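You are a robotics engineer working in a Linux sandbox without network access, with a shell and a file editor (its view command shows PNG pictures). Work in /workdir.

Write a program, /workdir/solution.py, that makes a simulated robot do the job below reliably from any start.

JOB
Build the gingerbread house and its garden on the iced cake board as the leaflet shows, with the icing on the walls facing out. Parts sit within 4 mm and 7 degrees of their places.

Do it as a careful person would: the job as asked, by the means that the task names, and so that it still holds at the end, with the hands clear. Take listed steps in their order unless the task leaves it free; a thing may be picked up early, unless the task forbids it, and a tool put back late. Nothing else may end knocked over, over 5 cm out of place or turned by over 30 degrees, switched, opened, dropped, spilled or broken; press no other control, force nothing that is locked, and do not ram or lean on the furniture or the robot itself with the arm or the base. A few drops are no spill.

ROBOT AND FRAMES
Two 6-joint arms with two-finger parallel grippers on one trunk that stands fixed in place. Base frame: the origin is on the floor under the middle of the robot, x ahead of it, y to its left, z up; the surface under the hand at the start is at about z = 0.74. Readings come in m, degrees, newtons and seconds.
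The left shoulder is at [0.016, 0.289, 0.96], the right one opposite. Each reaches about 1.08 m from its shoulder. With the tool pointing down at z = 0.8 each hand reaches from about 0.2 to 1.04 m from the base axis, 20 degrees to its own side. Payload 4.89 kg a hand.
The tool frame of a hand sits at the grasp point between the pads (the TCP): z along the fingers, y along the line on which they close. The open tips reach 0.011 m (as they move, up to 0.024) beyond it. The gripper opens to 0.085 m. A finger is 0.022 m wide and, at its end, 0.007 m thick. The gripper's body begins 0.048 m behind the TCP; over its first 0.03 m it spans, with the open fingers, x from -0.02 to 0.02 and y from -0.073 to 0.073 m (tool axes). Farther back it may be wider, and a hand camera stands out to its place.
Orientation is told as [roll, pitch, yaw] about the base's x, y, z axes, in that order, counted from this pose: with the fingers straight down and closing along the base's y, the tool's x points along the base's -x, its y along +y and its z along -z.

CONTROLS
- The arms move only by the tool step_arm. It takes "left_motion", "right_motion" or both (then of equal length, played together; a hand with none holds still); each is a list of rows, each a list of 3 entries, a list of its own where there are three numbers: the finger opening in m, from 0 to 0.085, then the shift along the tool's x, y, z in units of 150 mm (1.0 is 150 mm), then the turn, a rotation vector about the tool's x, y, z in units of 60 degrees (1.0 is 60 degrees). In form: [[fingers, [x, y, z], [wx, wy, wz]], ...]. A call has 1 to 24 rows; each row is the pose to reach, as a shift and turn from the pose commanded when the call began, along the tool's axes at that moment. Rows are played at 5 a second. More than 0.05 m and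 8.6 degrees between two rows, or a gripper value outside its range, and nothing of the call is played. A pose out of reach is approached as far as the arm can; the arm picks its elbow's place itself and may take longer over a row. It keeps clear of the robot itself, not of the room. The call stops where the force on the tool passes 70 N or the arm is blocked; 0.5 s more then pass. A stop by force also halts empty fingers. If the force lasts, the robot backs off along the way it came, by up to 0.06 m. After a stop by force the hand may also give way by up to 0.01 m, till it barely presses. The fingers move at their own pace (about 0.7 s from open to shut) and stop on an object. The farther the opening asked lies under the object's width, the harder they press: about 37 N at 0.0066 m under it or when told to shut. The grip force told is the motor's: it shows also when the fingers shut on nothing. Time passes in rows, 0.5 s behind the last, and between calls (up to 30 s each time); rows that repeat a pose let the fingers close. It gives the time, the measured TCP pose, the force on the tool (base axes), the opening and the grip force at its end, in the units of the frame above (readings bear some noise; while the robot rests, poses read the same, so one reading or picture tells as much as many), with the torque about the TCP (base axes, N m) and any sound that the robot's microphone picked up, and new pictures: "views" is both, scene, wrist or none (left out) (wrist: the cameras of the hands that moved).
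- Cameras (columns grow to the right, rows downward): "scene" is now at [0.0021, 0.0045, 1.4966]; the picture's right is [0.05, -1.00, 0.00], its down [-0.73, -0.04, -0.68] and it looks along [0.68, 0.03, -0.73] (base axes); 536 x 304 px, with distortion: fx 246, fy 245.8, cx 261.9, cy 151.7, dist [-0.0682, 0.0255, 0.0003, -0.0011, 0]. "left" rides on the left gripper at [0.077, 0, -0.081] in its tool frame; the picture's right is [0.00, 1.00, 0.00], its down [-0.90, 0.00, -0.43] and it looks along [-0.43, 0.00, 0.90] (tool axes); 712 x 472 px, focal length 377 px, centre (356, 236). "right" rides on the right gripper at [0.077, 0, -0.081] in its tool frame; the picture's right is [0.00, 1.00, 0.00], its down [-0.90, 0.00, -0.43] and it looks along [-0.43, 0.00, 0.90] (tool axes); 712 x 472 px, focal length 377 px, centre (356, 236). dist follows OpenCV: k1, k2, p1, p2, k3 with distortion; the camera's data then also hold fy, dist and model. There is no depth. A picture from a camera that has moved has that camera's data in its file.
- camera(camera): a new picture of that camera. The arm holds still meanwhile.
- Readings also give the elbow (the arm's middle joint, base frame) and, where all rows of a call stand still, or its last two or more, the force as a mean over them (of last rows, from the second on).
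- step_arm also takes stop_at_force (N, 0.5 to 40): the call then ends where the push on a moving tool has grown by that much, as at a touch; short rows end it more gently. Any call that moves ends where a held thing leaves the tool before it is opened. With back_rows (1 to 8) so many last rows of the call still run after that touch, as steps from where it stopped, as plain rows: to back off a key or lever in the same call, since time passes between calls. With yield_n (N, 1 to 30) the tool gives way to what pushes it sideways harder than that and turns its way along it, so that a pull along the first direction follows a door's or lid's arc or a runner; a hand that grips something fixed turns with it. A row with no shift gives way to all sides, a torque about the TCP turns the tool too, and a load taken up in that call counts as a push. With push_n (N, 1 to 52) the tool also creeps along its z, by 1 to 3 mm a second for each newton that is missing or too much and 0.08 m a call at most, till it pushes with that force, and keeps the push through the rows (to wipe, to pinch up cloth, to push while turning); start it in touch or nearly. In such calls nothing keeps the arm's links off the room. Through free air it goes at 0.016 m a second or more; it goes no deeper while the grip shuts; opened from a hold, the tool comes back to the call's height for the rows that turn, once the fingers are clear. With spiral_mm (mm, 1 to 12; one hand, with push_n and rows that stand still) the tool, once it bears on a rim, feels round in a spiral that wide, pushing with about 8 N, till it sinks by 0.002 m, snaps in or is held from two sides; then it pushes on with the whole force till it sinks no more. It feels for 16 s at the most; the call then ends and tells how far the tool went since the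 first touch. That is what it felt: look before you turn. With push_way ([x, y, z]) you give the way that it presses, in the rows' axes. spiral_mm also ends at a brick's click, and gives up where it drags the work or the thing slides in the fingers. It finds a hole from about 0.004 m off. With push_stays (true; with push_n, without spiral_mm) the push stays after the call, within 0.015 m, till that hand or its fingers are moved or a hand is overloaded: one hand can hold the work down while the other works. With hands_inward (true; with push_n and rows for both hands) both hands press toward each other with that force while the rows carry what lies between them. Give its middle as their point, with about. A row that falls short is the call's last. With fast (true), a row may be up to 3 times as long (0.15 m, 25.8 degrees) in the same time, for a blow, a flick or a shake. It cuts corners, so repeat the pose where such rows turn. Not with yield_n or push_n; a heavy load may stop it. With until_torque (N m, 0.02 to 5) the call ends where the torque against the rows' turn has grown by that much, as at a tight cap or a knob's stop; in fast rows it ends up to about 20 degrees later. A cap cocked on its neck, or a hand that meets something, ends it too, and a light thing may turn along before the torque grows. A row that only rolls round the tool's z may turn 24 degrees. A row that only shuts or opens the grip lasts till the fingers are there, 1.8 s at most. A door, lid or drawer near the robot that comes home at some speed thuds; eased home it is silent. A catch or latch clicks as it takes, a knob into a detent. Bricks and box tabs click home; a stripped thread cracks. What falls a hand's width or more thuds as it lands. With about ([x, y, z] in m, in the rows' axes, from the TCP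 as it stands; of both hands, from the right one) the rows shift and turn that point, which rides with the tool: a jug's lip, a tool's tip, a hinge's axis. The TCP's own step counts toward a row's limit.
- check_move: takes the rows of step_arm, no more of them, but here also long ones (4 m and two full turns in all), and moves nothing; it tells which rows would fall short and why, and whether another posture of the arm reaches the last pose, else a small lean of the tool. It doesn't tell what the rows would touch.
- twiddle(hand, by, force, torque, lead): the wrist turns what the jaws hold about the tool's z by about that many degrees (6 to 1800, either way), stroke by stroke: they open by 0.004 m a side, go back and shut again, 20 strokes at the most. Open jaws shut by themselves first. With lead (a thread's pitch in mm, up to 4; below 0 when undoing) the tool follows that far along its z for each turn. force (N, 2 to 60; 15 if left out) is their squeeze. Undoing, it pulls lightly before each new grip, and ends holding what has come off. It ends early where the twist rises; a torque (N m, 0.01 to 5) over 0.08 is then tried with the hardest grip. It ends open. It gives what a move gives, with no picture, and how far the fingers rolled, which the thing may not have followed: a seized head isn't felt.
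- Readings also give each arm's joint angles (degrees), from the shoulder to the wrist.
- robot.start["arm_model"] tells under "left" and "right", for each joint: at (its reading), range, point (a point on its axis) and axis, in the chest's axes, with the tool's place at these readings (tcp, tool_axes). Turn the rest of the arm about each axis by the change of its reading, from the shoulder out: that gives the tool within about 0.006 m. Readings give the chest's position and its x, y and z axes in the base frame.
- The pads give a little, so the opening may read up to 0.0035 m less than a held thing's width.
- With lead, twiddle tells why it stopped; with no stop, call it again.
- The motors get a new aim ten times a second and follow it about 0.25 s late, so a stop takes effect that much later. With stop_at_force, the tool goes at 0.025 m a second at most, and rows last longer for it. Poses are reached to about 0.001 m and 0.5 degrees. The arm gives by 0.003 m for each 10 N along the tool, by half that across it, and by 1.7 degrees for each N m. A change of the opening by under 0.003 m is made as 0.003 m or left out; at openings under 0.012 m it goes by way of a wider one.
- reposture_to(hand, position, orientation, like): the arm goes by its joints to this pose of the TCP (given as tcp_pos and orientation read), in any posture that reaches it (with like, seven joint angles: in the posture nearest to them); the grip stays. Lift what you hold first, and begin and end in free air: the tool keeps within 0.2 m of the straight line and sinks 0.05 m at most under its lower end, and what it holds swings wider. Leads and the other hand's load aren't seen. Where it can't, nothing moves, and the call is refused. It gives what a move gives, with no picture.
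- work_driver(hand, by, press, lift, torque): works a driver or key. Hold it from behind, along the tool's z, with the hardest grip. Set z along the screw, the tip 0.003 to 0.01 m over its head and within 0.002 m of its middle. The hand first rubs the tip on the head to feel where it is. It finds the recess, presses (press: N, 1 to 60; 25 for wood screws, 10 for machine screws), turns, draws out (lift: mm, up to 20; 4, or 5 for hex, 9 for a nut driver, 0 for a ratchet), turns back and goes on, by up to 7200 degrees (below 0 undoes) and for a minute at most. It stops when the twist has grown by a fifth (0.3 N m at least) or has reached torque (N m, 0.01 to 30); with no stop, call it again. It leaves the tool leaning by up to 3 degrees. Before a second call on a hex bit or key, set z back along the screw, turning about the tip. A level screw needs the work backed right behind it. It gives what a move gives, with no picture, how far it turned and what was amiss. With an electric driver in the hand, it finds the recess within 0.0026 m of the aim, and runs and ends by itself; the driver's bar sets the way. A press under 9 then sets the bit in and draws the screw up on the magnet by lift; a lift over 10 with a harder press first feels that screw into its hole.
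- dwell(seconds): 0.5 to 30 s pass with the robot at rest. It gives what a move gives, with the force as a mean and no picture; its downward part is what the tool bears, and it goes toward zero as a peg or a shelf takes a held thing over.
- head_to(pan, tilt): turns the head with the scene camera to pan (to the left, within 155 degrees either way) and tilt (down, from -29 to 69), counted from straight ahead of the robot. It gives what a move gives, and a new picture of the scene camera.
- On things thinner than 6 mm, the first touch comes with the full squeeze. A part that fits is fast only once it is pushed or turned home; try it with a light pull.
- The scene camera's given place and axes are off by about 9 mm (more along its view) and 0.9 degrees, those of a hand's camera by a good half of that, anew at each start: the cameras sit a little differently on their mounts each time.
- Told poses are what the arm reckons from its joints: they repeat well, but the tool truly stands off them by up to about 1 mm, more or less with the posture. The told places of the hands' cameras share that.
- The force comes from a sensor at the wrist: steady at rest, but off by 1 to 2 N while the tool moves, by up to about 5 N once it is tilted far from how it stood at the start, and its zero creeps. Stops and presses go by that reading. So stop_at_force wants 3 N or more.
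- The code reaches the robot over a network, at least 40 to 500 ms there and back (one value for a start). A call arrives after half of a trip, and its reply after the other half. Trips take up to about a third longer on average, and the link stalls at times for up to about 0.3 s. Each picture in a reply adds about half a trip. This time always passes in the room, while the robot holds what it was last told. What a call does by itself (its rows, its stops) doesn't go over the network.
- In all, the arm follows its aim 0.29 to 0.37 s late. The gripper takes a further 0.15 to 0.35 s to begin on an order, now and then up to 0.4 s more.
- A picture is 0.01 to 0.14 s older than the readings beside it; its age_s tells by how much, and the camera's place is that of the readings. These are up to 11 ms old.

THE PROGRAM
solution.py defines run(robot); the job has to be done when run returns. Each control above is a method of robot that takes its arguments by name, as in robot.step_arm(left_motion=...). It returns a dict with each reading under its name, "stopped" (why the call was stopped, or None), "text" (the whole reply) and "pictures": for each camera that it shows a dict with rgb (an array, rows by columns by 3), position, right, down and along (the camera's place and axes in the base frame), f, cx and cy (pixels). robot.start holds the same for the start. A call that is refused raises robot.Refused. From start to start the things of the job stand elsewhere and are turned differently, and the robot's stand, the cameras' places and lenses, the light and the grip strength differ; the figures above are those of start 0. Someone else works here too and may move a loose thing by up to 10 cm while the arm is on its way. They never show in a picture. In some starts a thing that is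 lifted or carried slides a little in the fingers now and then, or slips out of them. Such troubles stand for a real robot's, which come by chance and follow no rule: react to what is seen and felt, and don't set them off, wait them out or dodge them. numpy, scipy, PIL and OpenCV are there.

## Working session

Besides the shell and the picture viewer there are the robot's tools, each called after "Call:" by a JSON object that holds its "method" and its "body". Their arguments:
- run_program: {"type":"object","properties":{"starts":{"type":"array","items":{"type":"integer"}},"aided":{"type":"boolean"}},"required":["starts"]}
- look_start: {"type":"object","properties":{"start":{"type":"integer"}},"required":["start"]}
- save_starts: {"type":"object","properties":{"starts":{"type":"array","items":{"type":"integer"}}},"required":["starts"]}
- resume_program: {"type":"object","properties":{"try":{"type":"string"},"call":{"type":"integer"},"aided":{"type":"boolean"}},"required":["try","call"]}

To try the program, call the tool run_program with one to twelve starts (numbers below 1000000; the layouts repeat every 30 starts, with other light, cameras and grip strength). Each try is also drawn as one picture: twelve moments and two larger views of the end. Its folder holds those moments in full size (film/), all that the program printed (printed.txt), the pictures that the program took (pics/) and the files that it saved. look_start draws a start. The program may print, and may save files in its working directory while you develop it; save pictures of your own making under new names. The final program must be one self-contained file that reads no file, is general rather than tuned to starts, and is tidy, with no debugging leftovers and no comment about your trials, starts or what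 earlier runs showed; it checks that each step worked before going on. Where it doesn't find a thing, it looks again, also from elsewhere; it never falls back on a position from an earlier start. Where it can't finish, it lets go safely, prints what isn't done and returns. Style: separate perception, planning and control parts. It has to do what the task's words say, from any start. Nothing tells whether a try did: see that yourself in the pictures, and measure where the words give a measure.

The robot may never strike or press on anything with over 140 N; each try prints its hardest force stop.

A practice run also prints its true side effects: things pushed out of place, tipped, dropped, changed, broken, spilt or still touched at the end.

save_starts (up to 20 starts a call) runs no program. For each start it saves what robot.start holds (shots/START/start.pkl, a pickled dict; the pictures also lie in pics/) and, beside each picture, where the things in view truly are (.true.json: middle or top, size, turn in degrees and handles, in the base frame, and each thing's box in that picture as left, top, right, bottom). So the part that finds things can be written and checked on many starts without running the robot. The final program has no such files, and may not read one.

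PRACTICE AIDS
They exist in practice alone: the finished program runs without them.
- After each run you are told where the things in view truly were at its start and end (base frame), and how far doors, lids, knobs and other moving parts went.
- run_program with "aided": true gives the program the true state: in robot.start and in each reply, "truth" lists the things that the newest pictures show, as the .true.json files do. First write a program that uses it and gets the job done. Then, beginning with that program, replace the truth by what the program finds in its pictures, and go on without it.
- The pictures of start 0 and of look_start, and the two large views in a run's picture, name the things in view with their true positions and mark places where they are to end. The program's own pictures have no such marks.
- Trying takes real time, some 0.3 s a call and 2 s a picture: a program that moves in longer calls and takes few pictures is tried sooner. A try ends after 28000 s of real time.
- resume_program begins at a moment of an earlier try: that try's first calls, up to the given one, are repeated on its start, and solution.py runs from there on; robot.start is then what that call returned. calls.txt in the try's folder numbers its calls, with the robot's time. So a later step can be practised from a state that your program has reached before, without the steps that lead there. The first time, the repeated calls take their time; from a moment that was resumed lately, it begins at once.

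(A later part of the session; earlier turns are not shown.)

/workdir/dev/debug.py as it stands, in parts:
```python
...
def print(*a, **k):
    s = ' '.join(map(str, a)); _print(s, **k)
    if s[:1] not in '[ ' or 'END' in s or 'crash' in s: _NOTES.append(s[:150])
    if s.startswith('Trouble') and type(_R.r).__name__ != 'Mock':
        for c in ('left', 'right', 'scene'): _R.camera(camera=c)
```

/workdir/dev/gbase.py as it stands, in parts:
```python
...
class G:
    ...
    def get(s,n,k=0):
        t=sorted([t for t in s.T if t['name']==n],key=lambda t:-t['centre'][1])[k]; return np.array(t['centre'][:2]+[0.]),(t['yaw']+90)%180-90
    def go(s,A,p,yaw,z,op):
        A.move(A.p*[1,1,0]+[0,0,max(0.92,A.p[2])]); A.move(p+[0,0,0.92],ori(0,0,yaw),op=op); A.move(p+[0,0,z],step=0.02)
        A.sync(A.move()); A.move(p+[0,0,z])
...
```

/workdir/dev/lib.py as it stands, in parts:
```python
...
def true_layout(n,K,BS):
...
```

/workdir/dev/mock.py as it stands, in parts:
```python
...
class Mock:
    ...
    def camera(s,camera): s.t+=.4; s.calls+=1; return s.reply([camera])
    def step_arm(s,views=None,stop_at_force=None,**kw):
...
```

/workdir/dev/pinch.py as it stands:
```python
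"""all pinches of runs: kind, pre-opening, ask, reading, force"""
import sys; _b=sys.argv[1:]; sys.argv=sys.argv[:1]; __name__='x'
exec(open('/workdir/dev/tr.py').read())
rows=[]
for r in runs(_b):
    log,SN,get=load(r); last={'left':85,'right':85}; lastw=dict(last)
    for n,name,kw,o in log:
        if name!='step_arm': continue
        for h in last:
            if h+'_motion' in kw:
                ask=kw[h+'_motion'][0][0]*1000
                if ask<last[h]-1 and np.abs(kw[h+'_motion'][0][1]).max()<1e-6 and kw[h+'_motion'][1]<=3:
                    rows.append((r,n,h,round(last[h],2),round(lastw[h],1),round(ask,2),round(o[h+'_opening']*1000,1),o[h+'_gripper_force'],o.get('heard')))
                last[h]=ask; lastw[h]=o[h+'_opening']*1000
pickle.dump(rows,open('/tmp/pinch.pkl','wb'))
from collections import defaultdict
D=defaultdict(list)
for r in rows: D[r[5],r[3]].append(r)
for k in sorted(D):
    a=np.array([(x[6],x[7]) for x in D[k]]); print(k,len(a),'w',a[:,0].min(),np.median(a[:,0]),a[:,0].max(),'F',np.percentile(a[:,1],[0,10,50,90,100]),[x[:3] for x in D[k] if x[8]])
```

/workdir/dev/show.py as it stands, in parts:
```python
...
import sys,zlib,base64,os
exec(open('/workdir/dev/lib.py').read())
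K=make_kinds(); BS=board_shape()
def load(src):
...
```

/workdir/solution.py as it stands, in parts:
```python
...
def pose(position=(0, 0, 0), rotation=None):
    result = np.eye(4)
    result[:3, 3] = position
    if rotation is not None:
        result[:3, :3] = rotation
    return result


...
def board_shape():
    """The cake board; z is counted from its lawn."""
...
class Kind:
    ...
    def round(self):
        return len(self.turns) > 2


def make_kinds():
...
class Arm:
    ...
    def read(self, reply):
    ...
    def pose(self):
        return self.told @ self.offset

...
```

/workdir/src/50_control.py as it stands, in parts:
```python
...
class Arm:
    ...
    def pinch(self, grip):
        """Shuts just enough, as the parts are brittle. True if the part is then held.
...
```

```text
                                                                                                                                                                                                                                                                                                                                                                                                                                                      
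                                                                                                                                                                                                                                                                                                                                                                                                                                                                                                                    
                                                                                                                                                                                                                                                                                                                                                                                                                                                                                                                    
                                                                                                                                                                                                                                                                                                                                                                                                                                                                                                                    
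                                                                                                                                                                                                                                                                                                                                                                                                                                                                                                                    
18 of 18 parts are built in.
[398 761s c90] END built 18

start 136: the program ran to its end; ended at 1482 s after 655 calls; force stops 0; side effects: house chimney broken; picture: runs/018_start136/film.png
truly, at the start (base frame, m): iced cake board middle [0.546, -0.018, 0.752], turned -86.0 degrees; side wall middle [0.47, 0.327, 0.781], turned -88.0 degrees; side wall middle [0.52, 0.329, 0.781], turned -88.0 degrees; door gable middle [0.58, 0.331, 0.799], turned -88.0 degrees; window gable middle [0.64, 0.332, 0.799], turned -88.0 degrees; roof panel middle [0.381, 0.275, 0.761], turned -169.0 degrees; roof panel middle [0.44, -0.33, 0.761], turned -90.0 degrees; chocolate ridge bar middle [0.499, 0.203, 0.763], turned -88.0 degrees; gumdrop middle [0.545, -0.38, 0.777], turned -90.0 degrees; gumdrop middle [0.545, -0.23, 0.777], turned -90.0 degrees; gumdrop middle [0.545, -0.33, 0.777], turned -90.0 degrees; wafer chimney middle [0.545, -0.28, 0.785], turned -90.0 degrees; swirl lollipop middle [0.546, -0.43, 0.794], turned -90.0 degrees; low tree half middle [0.61, -0.245, 0.78], turned -90.0 degrees; tall tree half middle [0.66, -0.245, 0.789], turned -90.0 degrees; low tree half middle [0.61, -0.33, 0.78], turned -90.0 degrees
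truly, at the end (base frame, m): iced cake board middle [0.547, -0.018, 0.752], turned -86.0 degrees; side wall middle [0.571, 0.029, 0.779], turned -176.0 degrees; side wall middle [0.578, -0.06, 0.779], turned 4.0 degrees; door gable middle [0.53, -0.019, 0.797], turned -86.0 degrees; window gable middle [0.62, -0.013, 0.797], turned -86.0 degrees; roof panel middle [0.571, 0.035, 0.825], turned -176.0 degrees; roof panel middle [0.579, -0.067, 0.825], turned 4.0 degrees; chocolate ridge bar middle [0.574, -0.016, 0.846], turned -86.0 degrees; gumdrop middle [0.527, -0.02, 0.863], turned -10.0 degrees; gumdrop middle [0.559, -0.018, 0.863], turned -71.0 degrees; gumdrop middle [0.59, -0.016, 0.863], turned -44.0 degrees; wafer chimney middle [-8.35, 12.2, -59.977], turned -90.0 degrees; swirl lollipop middle [0.484, -0.145, 0.789], turned -86.0 degrees; low tree half middle [0.566, 0.095, 0.778], turned -86.0 degrees; tall tree half middle [0.566, 0.095, 0.787], turned 4.0 degrees; low tree half middle [0.583, -0.128, 0.778], turned -86.0 degrees
                                                                                              
                                                                                                                                                                                                                                                                                                                                                                                                                                                                                                                    
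                                                                                                                                                                                                                                                                                                                                                                                                                                                                                                                    
                                                                                                                                                                                                                                                                                                                                                                                                                                                                                                                    
                                                                                                                                                                                                                                                                                                                                                                                                                                                                                                                    
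[191 387s c41]    !  crash [-3.2, 1.7, 0.8] [-0.1, 0.2, -0.9]
Trouble: the fingers got no hold of the chimney.
Trouble: the right arm didn't get through ().
Trouble: the right arm didn't get through ().
Trouble: the right arm didn't get through ().
Trouble: the right arm didn't get through ().
Not done: the place of a chimney isn't filled.
17 of 18 parts are built in.
[655 1482s c133] END built 17

start 137: the program ran to its end; ended at 868 s after 404 calls; force stops 0; side effects: none; picture: runs/018_start137/film.png
truly, at the start (base frame, m): iced cake board middle [0.63, -0.02, 0.752], turned -90.0 degrees; side wall middle [0.583, 0.327, 0.781], turned -94.0 degrees; side wall middle [0.633, 0.323, 0.781], turned -94.0 degrees; door gable middle [0.693, 0.318, 0.799], turned -94.0 degrees; window gable middle [0.752, 0.313, 0.799], turned -94.0 degrees; roof panel middle [0.493, 0.396, 0.761], turned 73.0 degrees; roof panel middle [0.54, -0.33, 0.761], turned -90.0 degrees; chocolate ridge bar middle [0.682, 0.214, 0.763], turned 85.0 degrees; gumdrop middle [0.645, -0.38, 0.777], turned -90.0 degrees; gumdrop middle [0.645, -0.23, 0.777], turned -90.0 degrees; gumdrop middle [0.645, -0.33, 0.777], turned -90.0 degrees; wafer chimney middle [0.645, -0.28, 0.785], turned -90.0 degrees; swirl lollipop middle [0.646, -0.43, 0.794], turned -90.0 degrees; low tree half middle [0.71, -0.245, 0.78], turned -90.0 degrees; tall tree half middle [0.76, -0.245, 0.789], turned -90.0 degrees; low tree half middle [0.71, -0.33, 0.78], turned -90.0 degrees
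truly, at the end (base frame, m): iced cake board middle [0.63, -0.02, 0.752], turned -90.0 degrees; side wall middle [0.658, 0.025, 0.779], turned 180.0 degrees; side wall middle [0.658, -0.065, 0.779], turned 0.0 degrees; door gable middle [0.613, -0.02, 0.797], turned -90.0 degrees; window gable middle [0.703, -0.021, 0.797], turned -90.0 degrees; roof panel middle [0.658, 0.031, 0.825], turned 179.0 degrees; roof panel middle [0.658, -0.072, 0.825], turned -1.0 degrees; chocolate ridge bar middle [0.659, -0.02, 0.846], turned 89.0 degrees; gumdrop middle [0.611, -0.02, 0.863], turned -45.0 degrees; gumdrop middle [0.643, -0.02, 0.863], turned -75.0 degrees; gumdrop middle [0.674, -0.02, 0.863], turned -77.0 degrees; wafer chimney middle [0.707, -0.02, 0.871], turned -76.0 degrees; swirl lollipop middle [0.562, -0.141, 0.789], turned -89.0 degrees; low tree half middle [0.658, 0.092, 0.778], turned -89.0 degrees; tall tree half middle [0.658, 0.093, 0.787], turned 1.0 degrees; low tree half middle [0.658, -0.132, 0.778], turned -90.0 degrees
                                                                                                                                                                                                                                                                                                                                                                                                                                                      
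                                                                                                                                                                                                                                                                                                                                                                                                                                                                                                                    
                                                                                                                                                                                                                                                                                                                                                                                                                                                                                                                    
                                                                                                                                                                                                                                                                                                                                                                                                                                                                                                                    
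                                                                                                                                                                                                                                                                                                                                                                                                                                                                                                                    
18 of 18 parts are built in.
[404 868s c91] END built 18

start 138: the program ran to its end; ended at 904 s after 420 calls; force stops 0; side effects: none; picture: runs/018_start138/film.png
truly, at the start (base frame, m): iced cake board middle [0.607, -0.013, 0.752], turned -94.0 degrees; side wall middle [0.52, 0.33, 0.781], turned -90.0 degrees; side wall middle [0.57, 0.329, 0.781], turned -90.0 degrees; door gable middle [0.63, 0.329, 0.799], turned -90.0 degrees; window gable middle [0.69, 0.329, 0.799], turned -90.0 degrees; roof panel middle [0.431, 0.329, 0.761], turned -71.0 degrees; roof panel middle [0.491, -0.395, 0.761], turned -88.0 degrees; chocolate ridge bar middle [0.629, 0.231, 0.763], turned 77.0 degrees; gumdrop middle [0.595, -0.38, 0.777], turned -90.0 degrees; gumdrop middle [0.595, -0.23, 0.777], turned -90.0 degrees; gumdrop middle [0.595, -0.33, 0.777], turned -90.0 degrees; wafer chimney middle [0.595, -0.28, 0.785], turned -90.0 degrees; swirl lollipop middle [0.596, -0.43, 0.794], turned -90.0 degrees; low tree half middle [0.66, -0.245, 0.78], turned -90.0 degrees; tall tree half middle [0.71, -0.245, 0.789], turned -90.0 degrees; low tree half middle [0.66, -0.33, 0.78], turned -90.0 degrees
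truly, at the end (base frame, m): iced cake board middle [0.607, -0.013, 0.752], turned -94.0 degrees; side wall middle [0.638, 0.03, 0.779], turned 176.0 degrees; side wall middle [0.631, -0.06, 0.779], turned -4.0 degrees; door gable middle [0.59, -0.012, 0.797], turned -94.0 degrees; window gable middle [0.679, -0.019, 0.797], turned -94.0 degrees; roof panel middle [0.638, 0.036, 0.825], turned 176.0 degrees; roof panel middle [0.631, -0.067, 0.825], turned -4.0 degrees; chocolate ridge bar middle [0.635, -0.016, 0.846], turned 86.0 degrees; gumdrop middle [0.588, -0.013, 0.863], turned -18.0 degrees; gumdrop middle [0.619, -0.015, 0.863], turned -80.0 degrees; gumdrop middle [0.651, -0.018, 0.863], turned -79.0 degrees; wafer chimney middle [0.683, -0.019, 0.871], turned -78.0 degrees; swirl lollipop middle [0.528, -0.129, 0.789], turned -94.0 degrees; low tree half middle [0.642, 0.097, 0.778], turned -94.0 degrees; tall tree half middle [0.643, 0.097, 0.787], turned -4.0 degrees; low tree half middle [0.627, -0.127, 0.778], turned -94.0 degrees
                                                                                                                                                                                                                                                                                                                                                                                                                                                      
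                                                                                                                                                                                                                                                                                                                                                                                                                                                                                                                    
                                                                                                                                                                                                                                                                                                                                                                                                                                                                                                                    
                                                                                                                                                                                                                                                                                                                                                                                                                                                                                                                    
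                                                                                                                                                                                                                                                                                                                                                                                                                                                                                                                    
18 of 18 parts are built in.
[420 904s c96] END built 18

start 139: the program ran to its end; ended at 819 s after 404 calls; force stops 0; side effects: none; picture: runs/018_start139/film.png
truly, at the start (base frame, m): iced cake board middle [0.573, -0.057, 0.752], turned 176.0 degrees; side wall middle [0.574, 0.276, 0.781], turned -89.0 degrees; side wall middle [0.624, 0.277, 0.781], turned -89.0 degrees; door gable middle [0.684, 0.279, 0.799], turned -89.0 degrees; window gable middle [0.744, 0.28, 0.799], turned -89.0 degrees; roof panel middle [0.502, 0.29, 0.761], turned 82.0 degrees; roof panel middle [0.54, -0.38, 0.761], turned -90.0 degrees; chocolate ridge bar middle [0.657, 0.138, 0.763], turned -93.0 degrees; gumdrop middle [0.645, -0.43, 0.777], turned -90.0 degrees; gumdrop middle [0.645, -0.28, 0.777], turned -90.0 degrees; gumdrop middle [0.645, -0.38, 0.777], turned -90.0 degrees; wafer chimney middle [0.645, -0.33, 0.785], turned -90.0 degrees; swirl lollipop middle [0.646, -0.48, 0.794], turned -90.0 degrees; low tree half middle [0.71, -0.295, 0.78], turned -90.0 degrees; tall tree half middle [0.76, -0.295, 0.789], turned -90.0 degrees; low tree half middle [0.71, -0.38, 0.78], turned -90.0 degrees
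truly, at the end (base frame, m): iced cake board middle [0.573, -0.057, 0.752], turned 176.0 degrees; side wall middle [0.616, -0.087, 0.779], turned 87.0 degrees; side wall middle [0.526, -0.082, 0.779], turned -94.0 degrees; door gable middle [0.574, -0.04, 0.797], turned 177.0 degrees; window gable middle [0.568, -0.13, 0.797], turned 177.0 degrees; roof panel middle [0.52, -0.082, 0.825], turned -94.0 degrees; roof panel middle [0.622, -0.088, 0.825], turned 86.0 degrees; chocolate ridge bar middle [0.571, -0.085, 0.846], turned 177.0 degrees; gumdrop middle [0.574, -0.037, 0.863], turned -81.0 degrees; gumdrop middle [0.571, -0.069, 0.863], turned -17.0 degrees; gumdrop middle [0.57, -0.101, 0.863], turned -18.0 degrees; wafer chimney middle [0.569, -0.132, 0.871], turned -78.0 degrees; swirl lollipop middle [0.456, 0.023, 0.789], turned -3.0 degrees; low tree half middle [0.683, -0.091, 0.778], turned -4.0 degrees; tall tree half middle [0.684, -0.092, 0.787], turned -94.0 degrees; low tree half middle [0.459, -0.077, 0.778], turned -4.0 degrees
                                                                                                                                                                                                                                                                                                                                                                                                                                                      
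                                                                                                                                                                                                                                                                                                                                                                                                                                                                                                                    
                                                                                                                                                                                                                                                                                                                                                                                                                                                                                                                    
                                                                                                                                                                                                                                                                                                                                                                                                                                                                                                                    
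                                                                                                                                                                                                                                                                                                                                                                                                                                                                                                                    
18 of 18 parts are built in.
[404 818s c92] END built 18
```

```bash
cd /workdir; export OMP_NUM_THREADS=1 OPENBLAS_NUM_THREADS=1; grep -v '^@@' runs/018_start136/printed.txt | grep -A14 'PLAN 7' | head -24 | cut -c1-200; python dev/pinch.py 018 | grep '^(19.85\|^(15.85\|^(20.85'; python - <<'E'
import pickle
rows=pickle.load(open('/tmp/pinch.pkl','rb'))
for r in rows:
    if r[5]==19.85: print(r[0][-3:],r[3:8],end='; ')
E
echo; grep -v '^@@' runs/018_start133/printed.txt | grep -i 'fence' | cut -c1-220 | head -20
```

```text
[183 372s c41] PLAN 7 chimney right lean 0 at [ 0. -0. 44.] rolls 43 39 cost 3.9
[190 385s c41]    pick agr 0.7 cov 0.9 err [ 0.4  0.  -0.4  0.2 -0.1 -0.2]
[191 387s c41]    !  crash [-3.2, 1.7, 0.8] [-0.1, 0.2, -0.9]
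Trouble: the fingers got no hold of the chimney.
[206 412s c43] search 4 low tr:0.77 low tr:0.77 fence:0.51 tall t:0.80 tall t:0.78 fence:0.55 yellow:0.67 green :0.81 red gu:0.76 lollip:0.90
[213 430s c44] search 4 low tr:0.74 tall t:0.78 yellow:0.71
[224 460s c45] search 4 
[224 460s c45] search 4 low tr:0.75 low tr:0.76 fence:0.55 tall t:0.77 tall t:0.79 fence:0.53 yellow:0.68 green :0.80 red gu:0.76 lollip:0.93
[234 490s c47] search 4 
[234 490s c47] search 4 low tr:0.76 low tr:0.75 fence:0.62 tall t:0.82 tall t:0.82 fence:0.51 yellow:0.68 green :0.79 red gu:0.74 lollip:0.94
[246 524s c49] search 4 
[246 524s c49] search 4 low tr:0.78 low tr:0.79 fence:0.62 tall t:0.74 tall t:0.77 fence:0.49 yellow:0.67 green :0.82 red gu:0.79 lollip:0.72
Trouble: the right arm didn't get through ().
[257 552s c53] PLAN 8 green gumdrop right lean 0 at [-0.  -0.  26.5] rolls -10 -22 cost 6.3
Trouble: the right arm didn't get through ().
(15.85, 24.37) 17 w 16.3 16.4 16.8 F [1.6  1.98 2.3  2.84 3.2 ] []
(15.85, 31.0) 36 w 16.3 16.7 16.8 F [0.   0.6  1.4  2.65 3.1 ] []
(19.85, 28.37) 7 w 19.6 20.7 20.8 F [0.1  0.94 2.7  2.94 3.  ] []
(19.85, 35.0) 12 w 20.4 20.8 20.9 F [0.1  0.53 0.95 1.89 3.5 ] [('018_start136', 191, 'right')]
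(20.85, 29.37) 18 w 21.5 21.6 21.7 F [0.8  1.7  2.75 3.26 3.5 ] []
(20.85, 29.74) 5 w 21.5 21.6 21.6 F [2.3 2.3 2.4 2.5 2.5] []
(20.85, 36.0) 24 w 21.5 21.6 27.1 F [1.1  1.5  1.9  2.87 3.2 ] []
128 (35.0, 35.1, 19.85, 20.8, 0.8); 128 (28.37, 28.4, 19.85, 20.8, 3.0); 129 (35.0, 35.2, 19.85, 20.7, 0.8); 129 (28.37, 28.4, 19.85, 20.7, 2.7); 130 (35.0, 35.2, 19.85, 20.7, 1.8); 131 (35.0, 35.3, 19.85, 20.8, 0.8); 131 (28.37, 28.8, 19.85, 20.8, 1.5); 132 (35.0, 35.1, 19.85, 20.8, 0.5); 132 (28.37, 28.4, 19.85, 20.8, 2.8); 133 (35.0, 35.3, 19.85, 20.7, 0.9); 133 (28.37, 28.3, 19.85, 20.7, 1.9); 134 (35.0, 35.5, 19.85, 20.8, 1.9); 135 (35.0, 35.2, 19.85, 20.7, 1.0); 135 (28.37, 28.3, 19.85, 20.7, 2.9); 136 (35.0, 35.2, 19.85, 20.4, 0.1); 136 (28.37, 28.4, 19.85, 19.6, 0.1); 137 (35.0, 35.1, 19.85, 20.9, 1.8); 138 (35.0, 35.3, 19.85, 20.9, 1.7); 139 (35.0, 35.5, 19.85, 20.8, 3.5); 
[20 54s c18] search 4 low tr:0.62 low tr:0.58 tall t:0.68 tall t:0.67 yellow:0.58 chimne:0.54 green :0.75 red gu:0.71 lollip:0.81 roof p:0.93 fence:0.51
[30 97s c20] search 4 side w:1.05 side w:0.98 door g:0.87 window:1.25 roof p:0.95 ridge :0.81 fence:0.78
[30 97s c20] search 4 low tr:0.60 low tr:0.53 tall t:0.71 tall t:0.66 yellow:0.57 chimne:0.55 green :0.74 red gu:0.68 lollip:0.84 roof p:0.91 fence:0.19
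    fence [ 507.4 -250.2  768.4] [-0.2 -0.3 89.5]
    fence [402.5 354.1 768. ] [  0.4   0.6 118.6]
[341 696s c80] PLAN 15 fence left lean 0 at [ 0.  0. 31.] rolls 17 -72 cost 4.6
Trouble: the fence isn't where it was.
[362 744s c85] search 4 fence:0.54
[362 744s c85] PLAN 15 fence right lean 0 at [ 0.  0. 31.] rolls -5 59 cost 5.5
Trouble: the fence isn't where it was.
[382 789s c90] search 4 fence:0.19
[426 922s c103] search 4 fence:0.05 fence:0.40
[426 922s c103] search 4 fence:0.00 fence:0.59
Not done: the place of a fence isn't filled.
Not done: the place of a fence isn't filled.
Trouble: the fence isn't where it was.
Trouble: the fence isn't where it was.
Not done: the place of a fence isn't filled.
Not done: the place of a fence isn't filled.
```

```bash
cd /workdir && export OMP_NUM_THREADS=1 OPENBLAS_NUM_THREADS=1; python - <<'E'
exec(open('dev/lib.py').read())
K=make_kinds(); BS=board_shape()
B=[np.round(true_layout(n,K,BS)[0].pose[:2,3],3).tolist() for n in range(30)]
open('dev/layouts.py','w').write('BOARDS='+repr(B)+'''
def layout_of(robot):
    T=robot.start['truth']; b=[t for t in T if t['name']=='iced cake board'][0]
    return int(np.argmin(np.linalg.norm(np.array(BOARDS)-b['centre'][:2],axis=1)))
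''')
E
cat > dev/g7.py <<'E'

COND=[(35,0,19.85),(35,1,19.85),(28.4,0,19.85),(28.4,1,19.85),(24,0,19.85),(24,1,19.85)]
def run(robot):
    g=G(robot); n=layout_of(robot); pre,e,ask=COND[n%len(COND)]; rng=np.random.default_rng(n)
    p,y=g.get('wafer chimney'); g.go(g.R,p,y+60 if y<0 else y-60,0.817,0.035)
    t=sorted([t for t in g.T if t['name']=='roof panel'],key=lambda t:-t['centre'][1])[0]; a=np.radians(t['yaw'])
    g.go(g.L,np.array(t['centre'][:2]+[0.])+.0064*np.array([-np.sin(a),np.cos(a),0]),(t['yaw']+90)%180-90,0.782,0.036)
    out=[]; ev=[]
    for k in range(45):
        L=[];R=[]; last=0
        for c in range(3):
            d=rng.uniform(-.4,.4); off=e*(-1)**c if c<2 else 0
            for w,o in ((pre+d,last),(pre+d,off),(pre+d,off),(pre+d,off),(pre+d,off),(ask,off),(ask,off),(ask,off)):
                R.append([w/1000,[0,o/150,0],[0,0,0]]); L.append([(w+1)/1000,[0,o/150,0],[0,0,0]])
            last=off
        o=robot.step_arm(left_motion=L,right_motion=R)
        out.append(f"{o['right_opening']*1000:.1f}/{o['right_gripper_force']}|{o['left_opening']*1000:.1f}/{o['left_gripper_force']}")
        if o.get('heard') or o['stopped']:
            ev.append((k,o.get('heard'),(o['stopped'] or '')[8:30]))
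            if o.get('heard'):
                T=robot.camera(camera='right')['truth']; T=T['things'] if isinstance(T,dict) else T
                if not [t for t in T if t['name']=='wafer chimney' and t['centre'][2]>0]: ev.append('CHIMNEY'); break
    print(n,pre,e,ask,'calls',len(out),ev[-6:],out[:2],out[-2:])
E
cat dev/gbase.py > solution.py; echo >> solution.py; cat dev/layouts.py dev/g7.py >> solution.py; python -c "compile(open('solution.py').read(),'s','exec')"; rm -f v/a.png; SC=1.1 python dev/show.py 018_start133 20
```

```text
search ['017_right', '018_right', '019_right', '020_right']
```

Call:
{"method": "run_program", "body": {"starts": [0,1,2,3,4,5], "aided": true}}

```text
start 0: the program ran to its end; ended at 396 s after 55 calls; force stops 0; side effects: house roof is still touched; house chimney is still touched; picture: runs/019_start0/film.png
truly, at the start (base frame, m): iced cake board middle [0.659, 0.027, 0.752], turned -173.0 degrees; side wall middle [0.634, 0.385, 0.781], turned -93.0 degrees; side wall middle [0.684, 0.382, 0.781], turned -93.0 degrees; door gable middle [0.743, 0.379, 0.799], turned -93.0 degrees; window gable middle [0.803, 0.376, 0.799], turned -93.0 degrees; roof panel middle [0.561, 0.389, 0.761], turned -93.0 degrees; roof panel middle [0.59, -0.28, 0.761], turned -90.0 degrees; chocolate ridge bar middle [0.652, 0.259, 0.763], turned -93.0 degrees; gumdrop middle [0.695, -0.33, 0.777], turned -90.0 degrees; gumdrop middle [0.695, -0.18, 0.777], turned -90.0 degrees; gumdrop middle [0.695, -0.28, 0.777], turned -90.0 degrees; wafer chimney middle [0.695, -0.23, 0.785], turned -90.0 degrees; swirl lollipop middle [0.696, -0.38, 0.794], turned -90.0 degrees; low tree half middle [0.76, -0.195, 0.78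], turned -90.0 degrees; tall tree half middle [0.81, -0.195, 0.789], turned -90.0 degrees; low tree half middle [0.76, -0.28, 0.78], turned -90.0 degrees
truly, at the end (base frame, m): iced cake board middle [0.659, 0.027, 0.752], turned -173.0 degrees; side wall middle [0.634, 0.385, 0.781], turned -93.0 degrees; side wall middle [0.684, 0.382, 0.781], turned -93.0 degrees; door gable middle [0.743, 0.379, 0.799], turned -93.0 degrees; window gable middle [0.803, 0.376, 0.799], turned -93.0 degrees; roof panel middle [0.561, 0.388, 0.761], turned -93.0 degrees; roof panel middle [0.59, -0.28, 0.761], turned -90.0 degrees; chocolate ridge bar middle [0.652, 0.259, 0.763], turned -93.0 degrees; gumdrop middle [0.695, -0.33, 0.777], turned -90.0 degrees; gumdrop middle [0.695, -0.18, 0.777], turned -90.0 degrees; gumdrop middle [0.695, -0.28, 0.777], turned -90.0 degrees; wafer chimney middle [0.695, -0.23, 0.786], turned -86.0 degrees; swirl lollipop middle [0.696, -0.38, 0.794], turned -90.0 degrees; low tree half middle [0.76, -0.195, 0.78], turned -90.0 degrees; tall tree half middle [0.81, -0.195, 0.789], turned -90.0 degrees; low tree half middle [0.76, -0.28, 0.78], turned -90.0 degrees
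0 35 0 19.85 calls 45 [] ['20.4/0.2|21.6/2.3', '20.4/0.1|21.6/0.8'] ['20.4/0.2|21.6/1.1', '20.4/0.0|21.6/1.5']

start 1: the program ran to its end; ended at 60 s after 16 calls; force stops 0; side effects: house chimney broken; house roof is still touched; picture: runs/019_start1/film.png
truly, at the start (base frame, m): iced cake board middle [0.711, 0.103, 0.752], turned -2.0 degrees; side wall middle [0.678, 0.405, 0.781], turned -90.0 degrees; side wall middle [0.728, 0.405, 0.781], turned -90.0 degrees; door gable middle [0.788, 0.405, 0.799], turned -90.0 degrees; window gable middle [0.848, 0.405, 0.799], turned -90.0 degrees; roof panel middle [0.605, 0.405, 0.761], turned -90.0 degrees; roof panel middle [0.659, -0.205, 0.761], turned 83.0 degrees; chocolate ridge bar middle [0.788, 0.282, 0.763], turned 110.0 degrees; gumdrop middle [0.745, -0.28, 0.777], turned -90.0 degrees; gumdrop middle [0.745, -0.13, 0.777], turned -90.0 degrees; gumdrop middle [0.745, -0.23, 0.777], turned -90.0 degrees; wafer chimney middle [0.745, -0.18, 0.785], turned -90.0 degrees; swirl lollipop middle [0.746, -0.33, 0.794], turned -90.0 degrees; low tree half middle [0.81, -0.145, 0.78], turned -90.0 degrees; tall tree half middle [0.86, -0.145, 0.789], turned -90.0 degrees; low tree half middle [0.81, -0.23, 0.78], turned -90.0 degrees
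truly, at the end (base frame, m): iced cake board middle [0.711, 0.103, 0.752], turned -2.0 degrees; side wall middle [0.678, 0.405, 0.781], turned -90.0 degrees; side wall middle [0.728, 0.405, 0.781], turned -90.0 degrees; door gable middle [0.788, 0.405, 0.799], turned -90.0 degrees; window gable middle [0.848, 0.405, 0.799], turned -90.0 degrees; roof panel middle [0.604, 0.405, 0.761], turned -90.0 degrees; roof panel middle [0.66, -0.205, 0.761], turned 83.0 degrees; chocolate ridge bar middle [0.788, 0.282, 0.763], turned 110.0 degrees; gumdrop middle [0.745, -0.28, 0.777], turned -90.0 degrees; gumdrop middle [0.745, -0.13, 0.777], turned -90.0 degrees; gumdrop middle [0.745, -0.23, 0.777], turned -90.0 degrees; wafer chimney middle [-8.15, 12.3, -59.977], turned -86.0 degrees; swirl lollipop middle [0.746, -0.33, 0.794], turned -90.0 degrees; low tree half middle [0.81, -0.145, 0.78], turned -90.0 degrees; tall tree half middle [0.86, -0.145, 0.789], turned -90.0 degrees; low tree half middle [0.81, -0.23, 0.78], turned -90.0 degrees
1 35 1 19.85 calls 5 [(4, 'crash', ''), 'CHIMNEY'] ['20.5/0.9|21.7/0.7', '20.5/0.3|21.7/0.9'] ['20.5/0.5|21.7/1.0', '20.1/0.1|21.7/1.2']

start 2: the program ran to its end; ended at 375 s after 55 calls; force stops 0; side effects: house roof is still touched; house chimney is still touched; picture: runs/019_start2/film.png
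truly, at the start (base frame, m): iced cake board middle [0.503, 0.032, 0.752], turned -89.0 degrees; side wall middle [0.481, 0.373, 0.781], turned -87.0 degrees; side wall middle [0.531, 0.376, 0.781], turned -87.0 degrees; door gable middle [0.591, 0.38, 0.799], turned -87.0 degrees; window gable middle [0.651, 0.383, 0.799], turned -87.0 degrees; roof panel middle [0.409, 0.369, 0.761], turned -87.0 degrees; roof panel middle [0.472, -0.349, 0.761], turned -87.0 degrees; chocolate ridge bar middle [0.586, 0.262, 0.763], turned -62.0 degrees; gumdrop middle [0.545, -0.33, 0.777], turned -90.0 degrees; gumdrop middle [0.545, -0.18, 0.777], turned -90.0 degrees; gumdrop middle [0.545, -0.28, 0.777], turned -90.0 degrees; wafer chimney middle [0.545, -0.23, 0.785], turned -90.0 degrees; swirl lollipop middle [0.546, -0.38, 0.794], turned -90.0 degrees; low tree half middle [0.61, -0.195, 0.78], turned -90.0 degrees; tall tree half middle [0.66, -0.195, 0.789], turned -90.0 degrees; low tree half middle [0.61, -0.28, 0.78], turned -90.0 degrees
truly, at the end (base frame, m): iced cake board middle [0.503, 0.032, 0.752], turned -89.0 degrees; side wall middle [0.481, 0.373, 0.781], turned -87.0 degrees; side wall middle [0.531, 0.376, 0.781], turned -87.0 degrees; door gable middle [0.591, 0.38, 0.799], turned -87.0 degrees; window gable middle [0.651, 0.383, 0.799], turned -87.0 degrees; roof panel middle [0.409, 0.369, 0.761], turned -86.0 degrees; roof panel middle [0.472, -0.349, 0.761], turned -87.0 degrees; chocolate ridge bar middle [0.586, 0.262, 0.763], turned -62.0 degrees; gumdrop middle [0.545, -0.33, 0.777], turned -90.0 degrees; gumdrop middle [0.545, -0.18, 0.777], turned -90.0 degrees; gumdrop middle [0.545, -0.28, 0.777], turned -90.0 degrees; wafer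 chimney middle [0.545, -0.23, 0.786], turned -86.0 degrees; swirl lollipop middle [0.546, -0.38, 0.794], turned -90.0 degrees; low tree half middle [0.61, -0.195, 0.78], turned -90.0 degrees; tall tree half middle [0.66, -0.195, 0.789], turned -90.0 degrees; low tree half middle [0.61, -0.28, 0.78], turned -90.0 degrees
2 28.4 0 19.85 calls 45 [] ['20.5/2.1|21.6/2.8', '20.5/2.3|21.6/2.8'] ['20.5/0.0|20.9/0.1', '20.5/0.0|20.9/0.1']

start 3: the program ran to its end; ended at 374 s after 55 calls; force stops 0; side effects: house roof broken; house chimney is still touched; picture: runs/019_start3/film.png
truly, at the start (base frame, m): iced cake board middle [0.687, -0.085, 0.752], turned 90.0 degrees; side wall middle [0.623, 0.286, 0.781], turned -93.0 degrees; side wall middle [0.673, 0.284, 0.781], turned -93.0 degrees; door gable middle [0.733, 0.281, 0.799], turned -93.0 degrees; window gable middle [0.793, 0.278, 0.799], turned -93.0 degrees; roof panel middle [0.55, 0.29, 0.761], turned -93.0 degrees; roof panel middle [0.596, -0.435, 0.761], turned -176.0 degrees; chocolate ridge bar middle [0.567, 0.158, 0.763], turned -62.0 degrees; gumdrop middle [0.695, -0.43, 0.777], turned -90.0 degrees; gumdrop middle [0.695, -0.28, 0.777], turned -90.0 degrees; gumdrop middle [0.695, -0.38, 0.777], turned -90.0 degrees; wafer chimney middle [0.695, -0.33, 0.785], turned -90.0 degrees; swirl lollipop middle [0.696, -0.48, 0.794], turned -90.0 degrees; low tree half middle [0.76, -0.295, 0.78], turned -90.0 degrees; tall tree half middle [0.81, -0.295, 0.789], turned -90.0 degrees; low tree half middle [0.76, -0.38, 0.78], turned -90.0 degrees
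truly, at the end (base frame, m): iced cake board middle [0.687, -0.085, 0.752], turned 90.0 degrees; side wall middle [0.623, 0.286, 0.781], turned -93.0 degrees; side wall middle [0.673, 0.284, 0.781], turned -93.0 degrees; door gable middle [0.733, 0.281, 0.799], turned -93.0 degrees; window gable middle [0.793, 0.278, 0.799], turned -93.0 degrees; roof panel middle [0.55, 0.29, 0.761], turned -93.0 degrees; roof panel middle [0.596, -0.435, 0.761], turned -176.0 degrees; chocolate ridge bar middle [0.567, 0.158, 0.763], turned -62.0 degrees; gumdrop middle [0.695, -0.43, 0.777], turned -90.0 degrees; gumdrop middle [0.695, -0.28, 0.777], turned -90.0 degrees; gumdrop middle [0.695, -0.38, 0.777], turned -90.0 degrees; wafer chimney middle [0.695, -0.33, 0.786], turned -86.0 degrees; swirl lollipop middle [0.696, -0.48, 0.794], turned -90.0 degrees; low tree half middle [0.76, -0.295, 0.78], turned -90.0 degrees; tall tree half middle [0.81, -0.295, 0.789], turned -90.0 degrees; low tree half middle [0.76, -0.38, 0.78], turned -90.0 degrees
3 28.4 1 19.85 calls 45 [] ['20.4/0.4|21.6/2.5', '20.4/0.4|21.6/1.3'] ['20.4/2.3|20.4/0.0', '20.4/0.0|20.4/0.0']

start 4: the program ran to its end; ended at 350 s after 55 calls; force stops 0; side effects: house roof broken; house chimney is still touched; picture: runs/019_start4/film.png
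truly, at the start (base frame, m): iced cake board middle [0.694, 0.028, 0.752], turned 0.0 degrees; side wall middle [0.632, 0.382, 0.781], turned -90.0 degrees; side wall middle [0.682, 0.382, 0.781], turned -90.0 degrees; door gable middle [0.742, 0.382, 0.799], turned -90.0 degrees; window gable middle [0.802, 0.381, 0.799], turned -90.0 degrees; roof panel middle [0.553, 0.48, 0.761], turned 77.0 degrees; roof panel middle [0.59, -0.28, 0.761], turned -90.0 degrees; chocolate ridge bar middle [0.699, 0.271, 0.763], turned -91.0 degrees; gumdrop middle [0.695, -0.33, 0.777], turned -90.0 degrees; gumdrop middle [0.695, -0.18, 0.777], turned -90.0 degrees; gumdrop middle [0.695, -0.28, 0.777], turned -90.0 degrees; wafer chimney middle [0.695, -0.23, 0.785], turned -90.0 degrees; swirl lollipop middle [0.696, -0.38, 0.794], turned -90.0 degrees; low tree half middle [0.76, -0.195, 0.78], turned -90.0 degrees; tall tree half middle [0.81, -0.195, 0.789], turned -90.0 degrees; low tree half middle [0.76, -0.28, 0.78], turned -90.0 degrees
truly, at the end (base frame, m): iced cake board middle [0.694, 0.028, 0.752], turned 0.0 degrees; side wall middle [0.632, 0.382, 0.781], turned -90.0 degrees; side wall middle [0.682, 0.382, 0.781], turned -90.0 degrees; door gable middle [0.742, 0.382, 0.799], turned -90.0 degrees; window gable middle [0.802, 0.381, 0.799], turned -90.0 degrees; roof panel middle [0.553, 0.481, 0.761], turned 77.0 degrees; roof panel middle [0.59, -0.28, 0.761], turned -90.0 degrees; chocolate ridge bar middle [0.699, 0.271, 0.763], turned -91.0 degrees; gumdrop middle [0.695, -0.33, 0.777], turned -90.0 degrees; gumdrop middle [0.695, -0.18, 0.777], turned -90.0 degrees; gumdrop middle [0.695, -0.28, 0.777], turned -90.0 degrees; wafer chimney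 middle [0.695, -0.23, 0.786], turned -86.0 degrees; swirl lollipop middle [0.696, -0.38, 0.794], turned -90.0 degrees; low tree half middle [0.76, -0.195, 0.78], turned -90.0 degrees; tall tree half middle [0.81, -0.195, 0.789], turned -90.0 degrees; low tree half middle [0.76, -0.28, 0.78], turned -90.0 degrees
4 24 0 19.85 calls 45 [] ['20.4/0.8|20.9/0.1', '20.4/0.9|20.9/0.0'] ['20.4/0.1|20.9/0.0', '20.4/1.1|20.9/0.1']

start 5: the program ran to its end; ended at 318 s after 55 calls; force stops 0; side effects: house roof is still touched; house chimney is still touched; picture: runs/019_start5/film.png
truly, at the start (base frame, m): iced cake board middle [0.755, 0.097, 0.752], turned -99.0 degrees; side wall middle [0.672, 0.453, 0.781], turned -85.0 degrees; side wall middle [0.722, 0.457, 0.781], turned -85.0 degrees; door gable middle [0.782, 0.463, 0.799], turned -85.0 degrees; window gable middle [0.841, 0.468, 0.799], turned -85.0 degrees; roof panel middle [0.599, 0.447, 0.761], turned -85.0 degrees; roof panel middle [0.641, -0.199, 0.761], turned -69.0 degrees; chocolate ridge bar middle [0.799, 0.34, 0.763], turned -76.0 degrees; gumdrop middle [0.745, -0.13, 0.777], turned -90.0 degrees; gumdrop middle [0.745, -0.23, 0.777], turned -90.0 degrees; wafer chimney middle [0.745, -0.18, 0.785], turned -90.0 degrees; swirl lollipop middle [0.746, -0.33, 0.794], turned -90.0 degrees; low tree half middle [0.81, -0.145, 0.78], turned -90.0 degrees; tall tree half middle [0.86, -0.145, 0.789], turned -90.0 degrees; low tree half middle [0.81, -0.23, 0.78], turned -90.0 degrees; tall tree half middle [0.86, -0.23, 0.789], turned -90.0 degrees
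truly, at the end (base frame, m): iced cake board middle [0.755, 0.097, 0.752], turned -99.0 degrees; side wall middle [0.672, 0.453, 0.781], turned -85.0 degrees; side wall middle [0.722, 0.457, 0.781], turned -85.0 degrees; door gable middle [0.782, 0.463, 0.799], turned -85.0 degrees; window gable middle [0.841, 0.468, 0.799], turned -85.0 degrees; roof panel middle [0.599, 0.447, 0.761], turned -86.0 degrees; roof panel middle [0.641, -0.199, 0.761], turned -69.0 degrees; chocolate ridge bar middle [0.799, 0.34, 0.763], turned -76.0 degrees; gumdrop middle [0.745, -0.28, 0.777], turned -90.0 degrees; gumdrop middle [0.745, -0.13, 0.777], turned -90.0 degrees; gumdrop middle [0.745, -0.23, 0.777], turned -90.0 degrees; wafer chimney middle [0.745, -0.18, 0.785], turned -86.0 degrees; swirl lollipop middle [0.746, -0.33, 0.794], turned -90.0 degrees; low tree half middle [0.81, -0.145, 0.78], turned -90.0 degrees; tall tree half middle [0.86, -0.145, 0.789], turned -90.0 degrees; low tree half middle [0.81, -0.23, 0.78], turned -90.0 degrees
5 24 1 19.85 calls 45 [] ['20.4/0.0|21.6/0.7', '20.4/0.0|21.6/2.0'] ['20.4/0.1|21.1/1.3', '20.4/0.1|21.1/0.2']
```

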